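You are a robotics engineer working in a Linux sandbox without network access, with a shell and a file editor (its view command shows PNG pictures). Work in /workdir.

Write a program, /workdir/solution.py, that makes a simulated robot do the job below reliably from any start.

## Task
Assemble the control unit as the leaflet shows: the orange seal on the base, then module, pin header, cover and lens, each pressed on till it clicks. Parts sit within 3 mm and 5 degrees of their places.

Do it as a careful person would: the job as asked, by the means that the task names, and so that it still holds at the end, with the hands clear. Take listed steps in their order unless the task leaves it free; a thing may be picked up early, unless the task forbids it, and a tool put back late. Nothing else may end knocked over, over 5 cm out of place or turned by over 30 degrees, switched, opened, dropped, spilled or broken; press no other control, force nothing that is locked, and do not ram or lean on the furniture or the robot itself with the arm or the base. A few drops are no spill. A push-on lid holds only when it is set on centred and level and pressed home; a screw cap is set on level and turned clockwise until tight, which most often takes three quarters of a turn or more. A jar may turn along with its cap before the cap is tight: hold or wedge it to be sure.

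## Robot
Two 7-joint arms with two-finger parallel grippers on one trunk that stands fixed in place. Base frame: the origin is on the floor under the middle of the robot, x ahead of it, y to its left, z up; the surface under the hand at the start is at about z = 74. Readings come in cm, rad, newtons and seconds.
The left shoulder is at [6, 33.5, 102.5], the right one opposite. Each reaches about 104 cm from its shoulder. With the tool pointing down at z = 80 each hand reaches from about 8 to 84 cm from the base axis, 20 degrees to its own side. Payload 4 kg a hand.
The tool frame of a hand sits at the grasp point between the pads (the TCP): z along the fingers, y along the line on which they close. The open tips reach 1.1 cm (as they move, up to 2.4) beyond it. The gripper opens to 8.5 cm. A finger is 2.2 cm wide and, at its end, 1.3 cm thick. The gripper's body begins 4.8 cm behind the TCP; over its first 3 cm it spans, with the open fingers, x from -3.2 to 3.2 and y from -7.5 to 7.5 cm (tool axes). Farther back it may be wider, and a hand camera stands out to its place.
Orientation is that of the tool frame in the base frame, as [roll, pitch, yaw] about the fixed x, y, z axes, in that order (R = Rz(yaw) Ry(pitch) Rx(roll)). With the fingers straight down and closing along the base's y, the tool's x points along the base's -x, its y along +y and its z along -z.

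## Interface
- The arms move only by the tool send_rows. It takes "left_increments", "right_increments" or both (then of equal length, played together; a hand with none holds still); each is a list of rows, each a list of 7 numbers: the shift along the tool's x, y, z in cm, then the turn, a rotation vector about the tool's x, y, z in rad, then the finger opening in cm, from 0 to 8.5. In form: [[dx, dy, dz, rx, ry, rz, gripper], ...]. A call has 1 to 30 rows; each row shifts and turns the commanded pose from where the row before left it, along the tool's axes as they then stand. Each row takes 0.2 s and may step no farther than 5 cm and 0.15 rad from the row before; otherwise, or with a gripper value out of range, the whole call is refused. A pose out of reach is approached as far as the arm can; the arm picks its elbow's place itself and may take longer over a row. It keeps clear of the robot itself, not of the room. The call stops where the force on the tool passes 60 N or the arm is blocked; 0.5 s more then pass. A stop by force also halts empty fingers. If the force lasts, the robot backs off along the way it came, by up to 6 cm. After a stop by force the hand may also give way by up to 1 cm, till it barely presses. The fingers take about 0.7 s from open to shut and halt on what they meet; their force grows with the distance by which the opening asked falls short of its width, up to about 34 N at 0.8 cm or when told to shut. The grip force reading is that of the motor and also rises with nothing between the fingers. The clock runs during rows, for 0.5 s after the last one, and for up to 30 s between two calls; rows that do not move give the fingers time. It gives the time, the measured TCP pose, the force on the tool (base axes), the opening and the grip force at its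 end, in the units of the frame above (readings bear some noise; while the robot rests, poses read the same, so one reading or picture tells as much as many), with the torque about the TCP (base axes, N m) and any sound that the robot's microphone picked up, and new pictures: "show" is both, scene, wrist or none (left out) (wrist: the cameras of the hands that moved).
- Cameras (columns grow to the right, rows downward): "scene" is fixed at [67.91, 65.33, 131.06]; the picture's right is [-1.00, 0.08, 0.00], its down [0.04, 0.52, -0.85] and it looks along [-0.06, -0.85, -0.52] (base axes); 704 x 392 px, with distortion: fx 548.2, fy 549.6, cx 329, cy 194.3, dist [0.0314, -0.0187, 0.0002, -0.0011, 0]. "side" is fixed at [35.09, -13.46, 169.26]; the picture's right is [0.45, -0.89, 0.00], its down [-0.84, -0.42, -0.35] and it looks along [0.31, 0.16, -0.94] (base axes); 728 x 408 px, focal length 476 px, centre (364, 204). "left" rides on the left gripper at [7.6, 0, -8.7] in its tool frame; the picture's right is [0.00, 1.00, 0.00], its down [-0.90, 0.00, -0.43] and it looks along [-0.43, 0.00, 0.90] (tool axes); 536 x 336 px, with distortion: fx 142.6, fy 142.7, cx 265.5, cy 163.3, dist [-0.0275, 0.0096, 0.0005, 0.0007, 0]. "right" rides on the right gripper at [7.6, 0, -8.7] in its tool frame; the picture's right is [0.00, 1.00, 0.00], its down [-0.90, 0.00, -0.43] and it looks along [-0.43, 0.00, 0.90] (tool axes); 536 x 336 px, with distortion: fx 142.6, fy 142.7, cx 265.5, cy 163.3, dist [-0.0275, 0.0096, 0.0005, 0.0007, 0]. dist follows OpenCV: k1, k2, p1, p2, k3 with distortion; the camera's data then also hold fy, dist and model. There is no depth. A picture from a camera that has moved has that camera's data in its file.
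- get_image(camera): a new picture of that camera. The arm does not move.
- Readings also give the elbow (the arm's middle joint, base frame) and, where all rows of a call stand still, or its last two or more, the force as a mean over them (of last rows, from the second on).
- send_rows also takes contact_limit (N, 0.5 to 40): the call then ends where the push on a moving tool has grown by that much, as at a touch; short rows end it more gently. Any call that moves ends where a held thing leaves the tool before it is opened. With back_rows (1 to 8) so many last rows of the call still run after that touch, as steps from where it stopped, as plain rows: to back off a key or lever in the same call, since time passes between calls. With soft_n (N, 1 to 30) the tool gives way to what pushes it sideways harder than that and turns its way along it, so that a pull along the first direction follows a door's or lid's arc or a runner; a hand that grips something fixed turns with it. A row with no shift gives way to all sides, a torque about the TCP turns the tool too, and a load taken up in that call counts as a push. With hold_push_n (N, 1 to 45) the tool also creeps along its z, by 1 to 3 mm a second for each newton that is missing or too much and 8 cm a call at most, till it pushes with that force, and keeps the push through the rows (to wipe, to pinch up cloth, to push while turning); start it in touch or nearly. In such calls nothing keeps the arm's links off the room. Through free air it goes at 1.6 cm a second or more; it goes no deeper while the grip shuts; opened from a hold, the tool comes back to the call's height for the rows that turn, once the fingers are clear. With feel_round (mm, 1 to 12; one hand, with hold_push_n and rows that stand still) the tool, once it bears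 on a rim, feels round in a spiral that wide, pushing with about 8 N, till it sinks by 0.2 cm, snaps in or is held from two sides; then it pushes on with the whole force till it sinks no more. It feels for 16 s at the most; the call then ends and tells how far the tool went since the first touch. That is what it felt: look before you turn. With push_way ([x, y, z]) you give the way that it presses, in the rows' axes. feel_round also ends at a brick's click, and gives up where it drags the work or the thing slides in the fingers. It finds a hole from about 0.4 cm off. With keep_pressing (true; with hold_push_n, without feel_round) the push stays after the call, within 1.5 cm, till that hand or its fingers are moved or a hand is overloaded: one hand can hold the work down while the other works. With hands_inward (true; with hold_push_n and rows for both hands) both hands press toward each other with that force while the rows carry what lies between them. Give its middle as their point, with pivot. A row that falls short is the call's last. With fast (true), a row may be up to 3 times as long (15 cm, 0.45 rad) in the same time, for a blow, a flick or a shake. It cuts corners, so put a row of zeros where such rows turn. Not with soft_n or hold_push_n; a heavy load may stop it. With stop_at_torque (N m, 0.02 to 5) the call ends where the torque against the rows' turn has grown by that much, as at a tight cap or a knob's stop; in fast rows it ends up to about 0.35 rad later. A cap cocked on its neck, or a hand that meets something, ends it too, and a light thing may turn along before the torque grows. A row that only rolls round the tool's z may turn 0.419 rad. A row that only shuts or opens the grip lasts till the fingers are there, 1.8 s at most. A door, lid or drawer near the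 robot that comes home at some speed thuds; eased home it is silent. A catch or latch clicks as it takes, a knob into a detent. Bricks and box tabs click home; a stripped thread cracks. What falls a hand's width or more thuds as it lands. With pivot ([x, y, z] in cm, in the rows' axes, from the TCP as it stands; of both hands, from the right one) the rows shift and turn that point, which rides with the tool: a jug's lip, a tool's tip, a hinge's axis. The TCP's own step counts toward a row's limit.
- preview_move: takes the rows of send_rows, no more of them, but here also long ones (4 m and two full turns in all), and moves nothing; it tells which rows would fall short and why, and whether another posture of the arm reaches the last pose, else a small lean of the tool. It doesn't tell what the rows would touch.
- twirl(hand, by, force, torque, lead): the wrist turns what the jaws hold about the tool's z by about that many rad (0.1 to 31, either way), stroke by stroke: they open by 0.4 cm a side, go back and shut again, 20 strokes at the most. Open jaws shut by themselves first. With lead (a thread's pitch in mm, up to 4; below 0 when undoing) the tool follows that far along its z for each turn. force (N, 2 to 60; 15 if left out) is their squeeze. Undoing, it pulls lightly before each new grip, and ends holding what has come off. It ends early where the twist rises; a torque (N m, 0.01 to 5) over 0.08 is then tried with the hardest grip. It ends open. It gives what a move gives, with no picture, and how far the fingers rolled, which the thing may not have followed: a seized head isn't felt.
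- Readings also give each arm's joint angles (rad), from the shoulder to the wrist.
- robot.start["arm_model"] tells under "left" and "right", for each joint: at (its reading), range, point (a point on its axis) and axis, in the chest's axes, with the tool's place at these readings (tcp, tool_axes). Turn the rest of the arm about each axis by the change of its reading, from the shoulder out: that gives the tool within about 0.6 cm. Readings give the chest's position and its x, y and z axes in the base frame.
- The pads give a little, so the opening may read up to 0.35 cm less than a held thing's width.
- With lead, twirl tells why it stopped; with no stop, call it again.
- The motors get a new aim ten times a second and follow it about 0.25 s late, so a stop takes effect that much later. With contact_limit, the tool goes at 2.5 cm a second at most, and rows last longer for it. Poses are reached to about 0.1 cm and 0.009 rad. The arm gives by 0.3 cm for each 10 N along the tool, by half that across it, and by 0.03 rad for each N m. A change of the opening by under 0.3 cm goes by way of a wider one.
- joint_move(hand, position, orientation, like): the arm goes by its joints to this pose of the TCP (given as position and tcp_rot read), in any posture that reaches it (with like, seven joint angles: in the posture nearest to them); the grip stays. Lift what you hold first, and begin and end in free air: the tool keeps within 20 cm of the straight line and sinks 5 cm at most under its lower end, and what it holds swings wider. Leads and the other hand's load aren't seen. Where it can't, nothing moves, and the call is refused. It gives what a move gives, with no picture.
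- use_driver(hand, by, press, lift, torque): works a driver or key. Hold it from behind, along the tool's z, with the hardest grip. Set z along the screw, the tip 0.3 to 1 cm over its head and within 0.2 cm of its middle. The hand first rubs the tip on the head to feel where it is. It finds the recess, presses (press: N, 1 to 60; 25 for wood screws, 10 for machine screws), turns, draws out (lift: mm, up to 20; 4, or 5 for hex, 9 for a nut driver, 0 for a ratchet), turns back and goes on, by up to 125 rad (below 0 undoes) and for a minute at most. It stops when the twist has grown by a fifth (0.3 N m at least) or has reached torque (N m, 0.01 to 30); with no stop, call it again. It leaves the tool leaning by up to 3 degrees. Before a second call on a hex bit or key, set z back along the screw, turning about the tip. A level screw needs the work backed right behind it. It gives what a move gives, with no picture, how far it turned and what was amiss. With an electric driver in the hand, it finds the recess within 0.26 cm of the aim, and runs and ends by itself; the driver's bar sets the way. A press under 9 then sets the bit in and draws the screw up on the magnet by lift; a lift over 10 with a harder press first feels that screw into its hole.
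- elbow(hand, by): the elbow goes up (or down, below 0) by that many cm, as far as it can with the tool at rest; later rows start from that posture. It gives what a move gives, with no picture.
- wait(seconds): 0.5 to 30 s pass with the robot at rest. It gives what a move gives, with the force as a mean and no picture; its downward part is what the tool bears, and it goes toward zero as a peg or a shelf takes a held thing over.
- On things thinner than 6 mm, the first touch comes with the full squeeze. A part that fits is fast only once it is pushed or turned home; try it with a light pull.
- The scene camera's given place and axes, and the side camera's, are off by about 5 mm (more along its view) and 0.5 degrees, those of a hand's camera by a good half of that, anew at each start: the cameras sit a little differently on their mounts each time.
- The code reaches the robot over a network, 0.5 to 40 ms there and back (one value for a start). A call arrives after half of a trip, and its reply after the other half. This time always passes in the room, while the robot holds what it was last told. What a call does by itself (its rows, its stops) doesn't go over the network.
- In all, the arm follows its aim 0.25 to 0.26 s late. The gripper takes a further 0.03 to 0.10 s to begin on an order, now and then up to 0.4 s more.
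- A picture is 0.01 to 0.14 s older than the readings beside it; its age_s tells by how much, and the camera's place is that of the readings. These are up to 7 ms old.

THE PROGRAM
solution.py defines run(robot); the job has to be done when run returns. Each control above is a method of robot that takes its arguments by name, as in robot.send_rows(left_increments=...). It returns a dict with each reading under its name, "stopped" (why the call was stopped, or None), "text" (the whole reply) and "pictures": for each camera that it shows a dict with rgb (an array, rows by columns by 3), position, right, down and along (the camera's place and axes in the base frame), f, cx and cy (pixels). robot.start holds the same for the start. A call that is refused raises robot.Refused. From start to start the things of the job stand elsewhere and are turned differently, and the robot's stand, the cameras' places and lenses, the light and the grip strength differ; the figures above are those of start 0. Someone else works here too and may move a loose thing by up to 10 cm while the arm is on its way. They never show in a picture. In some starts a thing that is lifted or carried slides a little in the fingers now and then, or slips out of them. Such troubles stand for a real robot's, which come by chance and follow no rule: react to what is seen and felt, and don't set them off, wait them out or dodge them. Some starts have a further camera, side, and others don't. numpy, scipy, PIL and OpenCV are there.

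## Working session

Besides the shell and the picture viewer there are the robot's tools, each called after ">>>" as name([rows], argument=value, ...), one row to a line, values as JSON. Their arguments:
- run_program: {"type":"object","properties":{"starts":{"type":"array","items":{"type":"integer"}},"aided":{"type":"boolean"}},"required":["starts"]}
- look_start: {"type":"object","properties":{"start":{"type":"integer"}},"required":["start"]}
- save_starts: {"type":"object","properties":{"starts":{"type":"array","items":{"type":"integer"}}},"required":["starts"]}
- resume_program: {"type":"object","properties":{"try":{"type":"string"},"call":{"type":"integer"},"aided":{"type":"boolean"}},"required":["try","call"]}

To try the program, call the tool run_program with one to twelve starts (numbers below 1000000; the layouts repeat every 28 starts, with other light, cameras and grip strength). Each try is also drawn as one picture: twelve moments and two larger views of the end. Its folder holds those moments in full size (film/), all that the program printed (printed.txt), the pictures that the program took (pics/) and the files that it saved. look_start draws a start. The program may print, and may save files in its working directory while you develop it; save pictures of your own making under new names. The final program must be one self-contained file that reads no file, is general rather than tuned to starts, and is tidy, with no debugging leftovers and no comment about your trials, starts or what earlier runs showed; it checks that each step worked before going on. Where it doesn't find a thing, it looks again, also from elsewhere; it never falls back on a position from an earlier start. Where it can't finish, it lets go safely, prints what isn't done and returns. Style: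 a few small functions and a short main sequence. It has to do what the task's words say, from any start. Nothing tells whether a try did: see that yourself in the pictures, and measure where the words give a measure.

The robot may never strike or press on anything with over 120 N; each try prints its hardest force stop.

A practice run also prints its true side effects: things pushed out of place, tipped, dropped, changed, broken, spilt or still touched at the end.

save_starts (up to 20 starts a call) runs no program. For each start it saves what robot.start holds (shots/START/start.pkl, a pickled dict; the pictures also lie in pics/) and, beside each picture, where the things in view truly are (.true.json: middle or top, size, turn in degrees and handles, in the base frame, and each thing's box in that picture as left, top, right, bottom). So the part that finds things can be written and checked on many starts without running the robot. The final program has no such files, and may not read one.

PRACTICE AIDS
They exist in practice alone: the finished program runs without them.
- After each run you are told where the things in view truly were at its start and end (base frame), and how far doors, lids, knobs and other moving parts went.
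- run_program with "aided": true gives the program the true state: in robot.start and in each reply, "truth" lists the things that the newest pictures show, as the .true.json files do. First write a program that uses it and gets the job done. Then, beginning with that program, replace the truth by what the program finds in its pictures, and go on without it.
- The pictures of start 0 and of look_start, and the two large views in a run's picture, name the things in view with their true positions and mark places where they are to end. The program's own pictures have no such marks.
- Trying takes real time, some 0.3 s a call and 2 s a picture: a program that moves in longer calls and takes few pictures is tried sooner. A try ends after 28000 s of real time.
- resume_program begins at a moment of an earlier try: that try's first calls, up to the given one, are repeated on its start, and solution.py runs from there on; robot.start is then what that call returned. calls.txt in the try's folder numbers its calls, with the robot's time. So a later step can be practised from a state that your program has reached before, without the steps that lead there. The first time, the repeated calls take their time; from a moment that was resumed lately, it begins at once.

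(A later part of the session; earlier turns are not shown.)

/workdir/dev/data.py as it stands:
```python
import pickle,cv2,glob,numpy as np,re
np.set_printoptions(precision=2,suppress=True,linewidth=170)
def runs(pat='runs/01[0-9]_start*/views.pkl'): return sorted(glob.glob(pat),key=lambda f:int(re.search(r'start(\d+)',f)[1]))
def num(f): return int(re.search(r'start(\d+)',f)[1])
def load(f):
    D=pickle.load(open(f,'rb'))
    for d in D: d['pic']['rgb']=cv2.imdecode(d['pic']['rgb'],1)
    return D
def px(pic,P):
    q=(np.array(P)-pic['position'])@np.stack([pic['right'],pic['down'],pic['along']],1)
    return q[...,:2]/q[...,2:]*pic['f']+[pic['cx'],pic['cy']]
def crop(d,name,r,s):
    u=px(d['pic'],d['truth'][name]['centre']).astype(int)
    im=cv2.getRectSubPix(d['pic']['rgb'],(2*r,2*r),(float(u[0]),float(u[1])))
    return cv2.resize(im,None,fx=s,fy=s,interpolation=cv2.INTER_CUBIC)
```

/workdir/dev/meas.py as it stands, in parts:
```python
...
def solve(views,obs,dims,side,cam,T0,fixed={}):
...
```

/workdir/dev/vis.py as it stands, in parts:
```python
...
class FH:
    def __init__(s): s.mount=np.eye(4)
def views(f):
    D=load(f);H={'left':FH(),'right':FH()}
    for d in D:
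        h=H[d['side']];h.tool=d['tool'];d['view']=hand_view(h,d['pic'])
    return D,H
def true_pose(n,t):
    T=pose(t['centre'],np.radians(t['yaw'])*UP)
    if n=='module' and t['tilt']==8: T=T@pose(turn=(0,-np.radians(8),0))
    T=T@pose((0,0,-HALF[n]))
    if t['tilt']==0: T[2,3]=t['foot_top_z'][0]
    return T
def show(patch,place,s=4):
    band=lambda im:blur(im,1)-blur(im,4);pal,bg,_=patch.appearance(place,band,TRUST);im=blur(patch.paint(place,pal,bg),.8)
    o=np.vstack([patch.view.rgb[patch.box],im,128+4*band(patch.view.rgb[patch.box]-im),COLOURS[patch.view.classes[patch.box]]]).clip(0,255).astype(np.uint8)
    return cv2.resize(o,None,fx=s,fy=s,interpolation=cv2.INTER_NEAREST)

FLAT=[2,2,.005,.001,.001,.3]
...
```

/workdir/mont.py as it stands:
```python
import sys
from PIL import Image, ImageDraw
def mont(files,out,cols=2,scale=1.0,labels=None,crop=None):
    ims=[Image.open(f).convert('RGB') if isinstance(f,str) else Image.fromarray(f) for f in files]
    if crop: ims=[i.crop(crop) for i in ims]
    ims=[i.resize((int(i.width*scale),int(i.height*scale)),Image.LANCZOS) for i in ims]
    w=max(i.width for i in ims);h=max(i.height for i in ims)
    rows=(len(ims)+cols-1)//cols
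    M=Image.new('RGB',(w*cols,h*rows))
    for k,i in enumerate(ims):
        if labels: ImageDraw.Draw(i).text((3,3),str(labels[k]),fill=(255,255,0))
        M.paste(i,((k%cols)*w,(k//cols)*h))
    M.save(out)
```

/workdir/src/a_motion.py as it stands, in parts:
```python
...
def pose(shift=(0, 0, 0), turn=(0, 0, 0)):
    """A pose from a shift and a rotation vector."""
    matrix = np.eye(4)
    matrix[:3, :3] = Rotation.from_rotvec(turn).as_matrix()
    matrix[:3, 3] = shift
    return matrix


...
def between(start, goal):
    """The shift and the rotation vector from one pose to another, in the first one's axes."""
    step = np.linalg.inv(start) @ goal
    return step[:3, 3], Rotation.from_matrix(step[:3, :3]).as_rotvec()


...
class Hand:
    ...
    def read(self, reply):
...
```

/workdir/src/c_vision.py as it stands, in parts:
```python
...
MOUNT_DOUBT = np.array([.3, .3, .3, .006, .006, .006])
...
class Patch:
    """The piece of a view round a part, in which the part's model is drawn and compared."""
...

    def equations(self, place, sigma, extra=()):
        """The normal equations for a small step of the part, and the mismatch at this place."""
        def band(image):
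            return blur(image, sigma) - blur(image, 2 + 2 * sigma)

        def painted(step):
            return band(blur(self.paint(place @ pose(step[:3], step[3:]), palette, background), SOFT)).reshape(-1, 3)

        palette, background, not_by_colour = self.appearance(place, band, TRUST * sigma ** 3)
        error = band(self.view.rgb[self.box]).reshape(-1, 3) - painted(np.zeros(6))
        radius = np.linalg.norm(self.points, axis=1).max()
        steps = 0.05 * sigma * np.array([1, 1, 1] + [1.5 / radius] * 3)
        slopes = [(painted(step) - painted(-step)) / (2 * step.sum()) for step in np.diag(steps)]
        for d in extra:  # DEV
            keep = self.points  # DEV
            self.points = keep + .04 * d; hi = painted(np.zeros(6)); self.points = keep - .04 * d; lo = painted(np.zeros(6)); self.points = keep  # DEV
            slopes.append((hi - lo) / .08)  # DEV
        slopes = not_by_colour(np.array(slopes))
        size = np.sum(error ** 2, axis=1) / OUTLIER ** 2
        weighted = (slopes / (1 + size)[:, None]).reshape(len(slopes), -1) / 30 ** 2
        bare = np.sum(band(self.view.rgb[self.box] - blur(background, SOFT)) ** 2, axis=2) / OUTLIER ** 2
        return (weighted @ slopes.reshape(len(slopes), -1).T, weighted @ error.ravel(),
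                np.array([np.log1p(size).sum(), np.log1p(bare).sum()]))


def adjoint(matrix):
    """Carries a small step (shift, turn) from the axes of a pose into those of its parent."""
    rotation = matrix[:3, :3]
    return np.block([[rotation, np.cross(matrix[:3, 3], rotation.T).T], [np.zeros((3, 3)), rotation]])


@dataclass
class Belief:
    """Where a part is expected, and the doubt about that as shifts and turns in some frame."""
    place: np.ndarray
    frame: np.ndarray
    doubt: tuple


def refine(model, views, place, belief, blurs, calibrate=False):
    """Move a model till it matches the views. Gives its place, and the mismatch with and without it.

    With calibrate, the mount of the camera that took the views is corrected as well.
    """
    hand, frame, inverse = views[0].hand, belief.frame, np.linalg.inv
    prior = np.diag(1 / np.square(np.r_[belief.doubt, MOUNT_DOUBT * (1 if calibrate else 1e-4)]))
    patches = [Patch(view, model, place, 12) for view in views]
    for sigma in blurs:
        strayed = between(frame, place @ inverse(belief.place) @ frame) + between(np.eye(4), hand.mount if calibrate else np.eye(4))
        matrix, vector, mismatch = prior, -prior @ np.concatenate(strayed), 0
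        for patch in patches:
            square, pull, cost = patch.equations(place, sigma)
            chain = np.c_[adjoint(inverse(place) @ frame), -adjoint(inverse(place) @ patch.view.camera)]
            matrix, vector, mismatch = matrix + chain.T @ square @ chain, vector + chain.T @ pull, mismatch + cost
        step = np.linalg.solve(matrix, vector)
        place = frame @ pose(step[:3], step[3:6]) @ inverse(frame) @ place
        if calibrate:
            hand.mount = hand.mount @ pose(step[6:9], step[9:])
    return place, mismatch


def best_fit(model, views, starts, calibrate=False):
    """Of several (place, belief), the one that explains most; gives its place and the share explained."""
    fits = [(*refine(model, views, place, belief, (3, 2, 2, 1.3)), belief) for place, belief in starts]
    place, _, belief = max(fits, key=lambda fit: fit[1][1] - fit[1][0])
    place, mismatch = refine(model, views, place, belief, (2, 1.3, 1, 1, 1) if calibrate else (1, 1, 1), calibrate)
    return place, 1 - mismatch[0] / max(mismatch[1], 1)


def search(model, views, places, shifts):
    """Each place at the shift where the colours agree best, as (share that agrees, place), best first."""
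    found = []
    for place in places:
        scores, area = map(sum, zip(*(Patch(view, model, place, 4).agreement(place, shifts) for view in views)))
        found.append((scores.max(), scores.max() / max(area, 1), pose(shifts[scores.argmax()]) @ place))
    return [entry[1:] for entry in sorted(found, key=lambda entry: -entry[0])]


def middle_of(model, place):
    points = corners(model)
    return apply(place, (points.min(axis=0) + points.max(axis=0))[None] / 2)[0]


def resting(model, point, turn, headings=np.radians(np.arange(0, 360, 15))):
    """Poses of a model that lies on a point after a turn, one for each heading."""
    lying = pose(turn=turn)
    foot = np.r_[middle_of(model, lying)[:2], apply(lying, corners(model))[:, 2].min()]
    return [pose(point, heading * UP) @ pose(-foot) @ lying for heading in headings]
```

```bash
cd /workdir && git init -q . 2>/dev/null; printf 'runs\nshots\nstart0\npics\n' > .gitignore; git add -A >/dev/null 2>&1; git commit -qm wip >/dev/null 2>&1
python3 - <<'EOF'
s=open('src/c_vision.py').read()
s=s.replace("def equations(self, place, sigma, extra=()):","def equations(self, place, sigma):")
a=s.index("        for d in extra:  # DEV"); b=s.index("        slopes = not_by_colour")
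s=s[:a]+s[b:]
a=s.index("@dataclass\nclass Belief:"); b=s.index("def search(")
s=s[:a]+'''@dataclass
class Belief:
    """Where a model is expected, and the doubt about that as shifts and turns in some frame."""
    model: list
    place: np.ndarray
    doubt: tuple
    frame: np.ndarray = None

    def __post_init__(self):
        if self.frame is None:
            self.frame = pose(middle_of(self.model, self.place))


def refine(belief, views, place, blurs, calibrate=False):
    """Move a model till it matches the views. Gives its place, and each view's mismatch with and without it.

    With calibrate, the mount of the camera that took the views is corrected as well.
    """
    hand, frame, inverse = views[0].hand, belief.frame, np.linalg.inv
    prior = np.diag(1 / np.square(np.r_[belief.doubt, MOUNT_DOUBT * (1 if calibrate else 1e-4)]))
    patches = [Patch(view, belief.model, place, 12) for view in views]
    for sigma in blurs:
        strayed = between(frame, place @ inverse(belief.place) @ frame) + between(np.eye(4), hand.mount if calibrate else np.eye(4))
        matrix, vector, mismatch = prior, -prior @ np.concatenate(strayed), []
        for patch in patches:
            square, pull, cost = patch.equations(place, sigma)
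            chain = np.c_[adjoint(inverse(place) @ frame), -adjoint(inverse(place) @ patch.view.camera)]
            matrix, vector, mismatch = matrix + chain.T @ square @ chain, vector + chain.T @ pull, mismatch + [cost]
        step = np.linalg.solve(matrix, vector)
        place = frame @ pose(step[:3], step[3:6]) @ inverse(frame) @ place
        if calibrate:
            hand.mount = hand.mount @ pose(step[6:9], step[9:])
    return place, np.array(mismatch)


def best_fit(beliefs, views, calibrate=False):
    """Of several beliefs, the one that explains most. Gives its place and the share explained in each view."""
    fits = [(*refine(belief, views, belief.place, (3, 2, 2, 1.3)), belief) for belief in beliefs]
    place, _, belief = max(fits, key=lambda fit: np.diff(fit[1]).sum())
    place, mismatch = refine(belief, views, place, (2, 1.3, 1, 1, 1) if calibrate else (1, 1, 1), calibrate)
    return place, 1 - mismatch[:, 0] / np.maximum(mismatch[:, 1], 1)


'''+s[b:]
open('src/c_vision.py','w').write(s)
EOF
cat > /tmp/t3.py <<'EOF'
exec(open('/workdir/dev/vis.py').read())
SH=np.mgrid[-3:3.01:.15,-3:3.01:.15,0:.1:.5].reshape(3,-1).T
M={}
for f in runs():
  D,H=views(f)
  for side in H:
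    ds=[d for d in D if d['tag']=='housing base' and d['side']==side]
    t=ds[-1]['truth']['housing base'];T=true_pose('base',t);o=[]
    for sel in (ds,[ds[0],ds[2],ds[3]]):
        H[side].mount=np.eye(4);vs=[d['view'] for d in sel];t0=time.time()
        r=search(BASE,vs,resting(BASE,np.r_[t['centre'][:2],74],(0,0,0)),SH)
        P,sh=best_fit([Belief(BASE,p,FLAT) for _,p in r[:4]],vs,True)
        m=between(np.eye(4),H[side].mount);e=between(T,P)
        print(num(f),side[0],len(sel),'mount',m[0],np.degrees(m[1]),'err',e[0][:2],'%.1f'%np.degrees(e[1][2]),sh,'%.1fs'%(time.time()-t0))
        if len(sel)==4 and sh.min()>.5: M[f,side]=H[side].mount
pickle.dump(M,open('/tmp/mounts2.pkl','wb'))
EOF
sed -i 's/    def __init__(s): s.mount=np.eye(4)/    def __init__(s): s.mount=np.eye(4);s.grip=WIDE/' dev/vis.py
OMP_NUM_THREADS=1 python3 /tmp/t3.py
```

```text
0 l 4 mount [ 0.19 -0.11  0.04] [ 0.03  0.09 -0.06] err [ 0.03 -0.09] -0.3 [0.77 0.77 0.8  0.79] 8.6s
0 l 3 mount [ 0.23 -0.11  0.03] [ 0.02 -0.03 -0.11] err [ 0.03 -0.09] -0.3 [0.77 0.8  0.8 ] 7.0s
0 r 4 mount [-0.19  0.    0.53] [-0.04  0.14  0.09] err [-0.08 -0.08] -0.3 [0.81 0.86 0.82 0.78] 8.4s
0 r 3 mount [-0.18 -0.01  0.54] [-0.09  0.09  0.06] err [-0.08 -0.08] -0.2 [0.82 0.82 0.78] 6.7s
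1 l 4 mount [-0.14 -0.15 -0.27] [-0.05 -0.06  0.04] err [-0.09 -0.05] -0.3 [0.84 0.82 0.83 0.83] 6.9s
1 l 3 mount [-0.12 -0.09 -0.28] [ 0.14 -0.14 -0.  ] err [-0.09 -0.05] -0.3 [0.84 0.83 0.83] 5.7s
1 r 4 mount [-0.15  0.03  0.3 ] [-0.06  0.05  0.03] err [-0.08  0.03] -0.1 [0.82 0.86 0.82 0.79] 8.3s
1 r 3 mount [-0.1   0.02  0.3 ] [-0.12 -0.12 -0.05] err [-0.08  0.03] 0.1 [0.82 0.81 0.8 ] 6.4s
2 l 4 mount [ 0.2  -0.15  0.26] [ 0.06  0.3  -0.02] err [ 0.08 -0.02] -0.2 [0.65 0.67 0.75 0.78] 8.4s
2 l 3 mount [ 0.21 -0.09  0.27] [ 0.26  0.24 -0.01] err [ 0.08 -0.02] -0.2 [0.64 0.75 0.79] 5.9s
2 r 4 mount [-0.3  -0.2  -0.68] [-0.47  0.21  0.14] err [ 0.   -0.05] -0.5 [0.75 0.82 0.82 0.75] 6.9s
2 r 3 mount [-0.29 -0.25 -0.65] [-0.65  0.18  0.13] err [ 0.   -0.05] -0.5 [0.74 0.81 0.75] 5.3s
3 l 4 mount [ 0.27 -0.82 -0.3 ] [-0.73 -0.81 -0.48] err [-0.18 -0.05] -0.6 [0.8  0.8  0.8  0.77] 5.4s
3 l 3 mount [ 0.36 -0.7  -0.44] [-0.59 -0.72 -0.47] err [-0.12 -0.02] -0.6 [0.82 0.82 0.81] 4.0s
3 r 4 mount [-0.09  0.34 -0.21] [-0.24 -0.01 -0.03] err [-0.03  0.04] -0.5 [0.76 0.76 0.77 0.77] 8.3s
3 r 3 mount [-0.12  0.32 -0.2 ] [-0.34  0.02  0.02] err [-0.03  0.02] -0.6 [0.76 0.76 0.77] 6.0s
4 l 4 mount [ 0.02 -0.09 -0.26] [-0.44 -0.02  0.16] err [0.06 0.01] 0.2 [0.77 0.8  0.82 0.83] 6.1s
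4 l 3 mount [ 0.05  0.03 -0.28] [-0.07 -0.16  0.06] err [0.06 0.01] 0.4 [0.78 0.82 0.84] 5.9s
4 r 4 mount [-0.23  0.2   0.49] [ 0.16 -0.17  0.04] err [ 0.01 -0.04] 0.1 [0.79 0.83 0.83 0.71] 9.7s
4 r 3 mount [-0.24  0.23  0.49] [ 0.27 -0.15  0.03] err [ 0.01 -0.04] 0.1 [0.79 0.83 0.72] 6.5s
5 l 4 mount [-0.03 -0.01  0.38] [-0.02  0.25  0.13] err [-0.01 -0.08] -0.1 [0.79 0.79 0.7  0.68] 8.8s
5 l 3 mount [-0.02 -0.07  0.41] [-0.24  0.24  0.13] err [-0.   -0.08] -0.2 [0.8  0.71 0.68] 6.6s
5 r 4 mount [ 0.04 -0.51  0.15] [-0.32  0.07  0.03] err [-0.09 -0.11] -0.2 [0.8  0.83 0.82 0.83] 6.9s
5 r 3 mount [ 0.03 -0.47  0.13] [-0.21  0.09  0.04] err [-0.08 -0.1 ] -0.2 [0.81 0.83 0.83] 4.9s
8 l 4 mount [-0.08  0.16  0.39] [-0.25 -0.05  0.1 ] err [-0.01 -0.12] 0.2 [0.78 0.88 0.88 0.85] 7.4s
8 l 3 mount [-0.04  0.2   0.37] [-0.1  -0.18  0.07] err [-0.01 -0.12] 0.2 [0.78 0.89 0.87] 6.2s
8 r 4 mount [-0.13 -0.21  0.26] [0.16 0.03 0.06] err [-0.13 -0.09] -0.4 [0.71 0.84 0.75 0.28] 8.1s
8 r 3 mount [-0.09 -0.22  0.28] [ 0.05 -0.05  0.  ] err [-0.16 -0.08] -0.4 [0.59 0.79 0.24] 6.2s
9 l 4 mount [ 0.22  0.05 -0.38] [ 0.16  0.04 -0.08] err [-0.03  0.09] 0.6 [0.66 0.71 0.72 0.68] 9.1s
9 l 3 mount [ 0.25 -0.04 -0.35] [-0.14 -0.05 -0.12] err [-0.03  0.1 ] 0.6 [0.64 0.71 0.67] 6.7s
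9 r 4 mount [-0.13 -0.1   0.81] [0.1  0.07 0.07] err [0.06 0.08] 0.7 [0.75 0.78 0.75 0.76] 7.8s
9 r 3 mount [-0.1  -0.08  0.84] [ 0.2  -0.02  0.02] err [0.07 0.08] 0.8 [0.76 0.75 0.77] 5.5s
12 l 4 mount [ 0.02 -0.14  0.7 ] [ 0.03 -0.06  0.  ] err [-0.06  0.  ] -0.3 [0.73 0.73 0.78 0.77] 7.8s
12 l 3 mount [-0.01 -0.13  0.71] [0.09 0.05 0.15] err [-0.05 -0.  ] -0.4 [0.73 0.79 0.78] 5.7s
12 r 4 mount [-0.07  0.12  0.01] [-0.07 -0.07 -0.08] err [0.   0.04] -0.5 [0.69 0.79 0.8  0.74] 6.6s
12 r 3 mount [-0.07  0.12  0.02] [-0.08 -0.07 -0.08] err [0.   0.05] -0.6 [0.69 0.79 0.74] 5.5s
13 l 4 mount [ 0.14  0.01 -0.26] [ 0.47 -0.01 -0.08] err [ 0.19 -0.1 ] 0.1 [0.76 0.65 0.54 0.34] 7.6s
13 l 3 mount [ 0.08 -0.01 -0.24] [0.54 0.18 0.06] err [ 0.17 -0.1 ] 0.1 [0.75 0.64 0.37] 6.6s
13 r 4 mount [ 0.23 -0.05 -0.12] [0.01 0.09 0.1 ] err [-0.02 -0.08] -0.0 [0.71 0.78 0.8  0.75] 6.4s
13 r 3 mount [ 0.17  0.01 -0.15] [0.23 0.3  0.17] err [-0.02 -0.08] 0.0 [0.71 0.81 0.75] 5.3s
15 l 4 mount [-0.23  0.04 -0.34] [-0.26  0.1   0.03] err [-0.01 -0.04] 0.5 [0.73 0.8  0.83 0.8 ] 6.9s
15 l 3 mount [-0.23 -0.01 -0.34] [-0.45  0.12  0.12] err [-0.02 -0.04] 0.4 [0.73 0.82 0.8 ] 5.4s
15 r 4 mount [ 0.11  0.06 -0.1 ] [-0.04 -0.02 -0.03] err [-0.07 -0.01] 0.3 [0.72 0.81 0.83 0.85] 7.7s
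15 r 3 mount [ 0.11  0.04 -0.07] [-0.09 -0.04 -0.03] err [-0.07 -0.01] 0.2 [0.72 0.83 0.85] 6.0s
19 l 4 mount [-0.01 -0.05  0.1 ] [-0.33  0.85  0.4 ] err [-0.25  0.36] 0.1 [0.81 0.82 0.82 0.82] 5.5s
19 l 3 mount [-0.01 -0.13  0.29] [-0.14  0.25  0.12] err [-0.45  0.42] 0.6 [0.82 0.82 0.83] 3.7s
19 r 4 mount [ 0.    0.08 -0.25] [-0.1  -0.09 -0.02] err [0.03 0.01] 0.5 [0.79 0.85 0.82 0.76] 7.8s
19 r 3 mount [-0.11  0.17 -0.25] [0.17 0.3  0.2 ] err [0.03 0.02] 0.3 [0.81 0.83 0.76] 6.8s
23 l 4 mount [ 0.03 -0.27 -0.31] [-0.26  0.    0.2 ] err [ 0.03 -0.02] -0.3 [0.82 0.88 0.88 0.85] 7.2s
23 l 3 mount [ 0.01 -0.24 -0.31] [-0.17  0.08  0.06] err [ 0.04 -0.02] -0.1 [0.82 0.88 0.85] 6.5s
23 r 4 mount [ 0.14 -0.01  0.21] [-0.04  0.03  0.02] err [-0.04  0.06] 0.1 [0.84 0.88 0.82 0.85] 7.6s
23 r 3 mount [0.14 0.04 0.2 ] [ 0.16  0.04 -0.  ] err [-0.04  0.06] 0.2 [0.84 0.83 0.84] 6.7s
24 l 4 mount [-0.2  -0.03 -0.32] [-0.15 -0.04  0.04] err [0.   0.04] 0.2 [0.86 0.9  0.86 0.88] 9.3s
24 l 3 mount [-0.21 -0.12 -0.3 ] [-0.44 -0.02 -0.1 ] err [0.   0.04] 0.3 [0.85 0.87 0.85] 7.0s
24 r 4 mount [ 0.18 -0.08 -0.08] [-0.23  0.27  0.17] err [0.11 0.01] 0.1 [0.8  0.84 0.79 0.78] 9.4s
24 r 3 mount [ 0.22 -0.03 -0.09] [-0.06  0.11  0.03] err [0.11 0.01] 0.2 [0.79 0.8  0.78] 6.8s
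```

```bash
cd /workdir && cat > /tmp/t4.py <<'EOF'
exec(open('/workdir/dev/vis.py').read())
ims=[];full=[]
for f in runs():
  for n,side in ((8,'right'),(13,'left')):
    if num(f)!=n: continue
    D,H=views(f)
    ds=[d for d in D if d['tag']=='housing base' and d['side']==side]
    t=ds[-1]['truth']['housing base'];T=true_pose('base',t);vs=[d['view'] for d in ds]
    P,sh=best_fit([Belief(BASE,T,FLAT)],vs,True);print(sh,[d['truth']['housing base']['centre'] for d in ds])
    ims+=[show(Patch(v,BASE,P,6),P,1.5) for v in vs];full+=[vs[-1].rgb.clip(0,255).astype(np.uint8)]
mont(ims,'/tmp/a.png',8,1);mont(full,'/tmp/b.png',2,1)
EOF
OMP_NUM_THREADS=1 python3 /tmp/t4.py
```

```text
[0.73 0.84 0.77 0.26] [[61.1, -15.9, 74.7], [61.1, -15.9, 74.7], [61.1, -15.9, 74.7], [61.1, -15.9, 74.7]]
[0.77 0.65 0.74 0.58] [[51.5, -1.4, 74.7], [51.5, -1.4, 74.7], [51.5, -1.4, 74.7], [51.5, -1.4, 74.7]]
```

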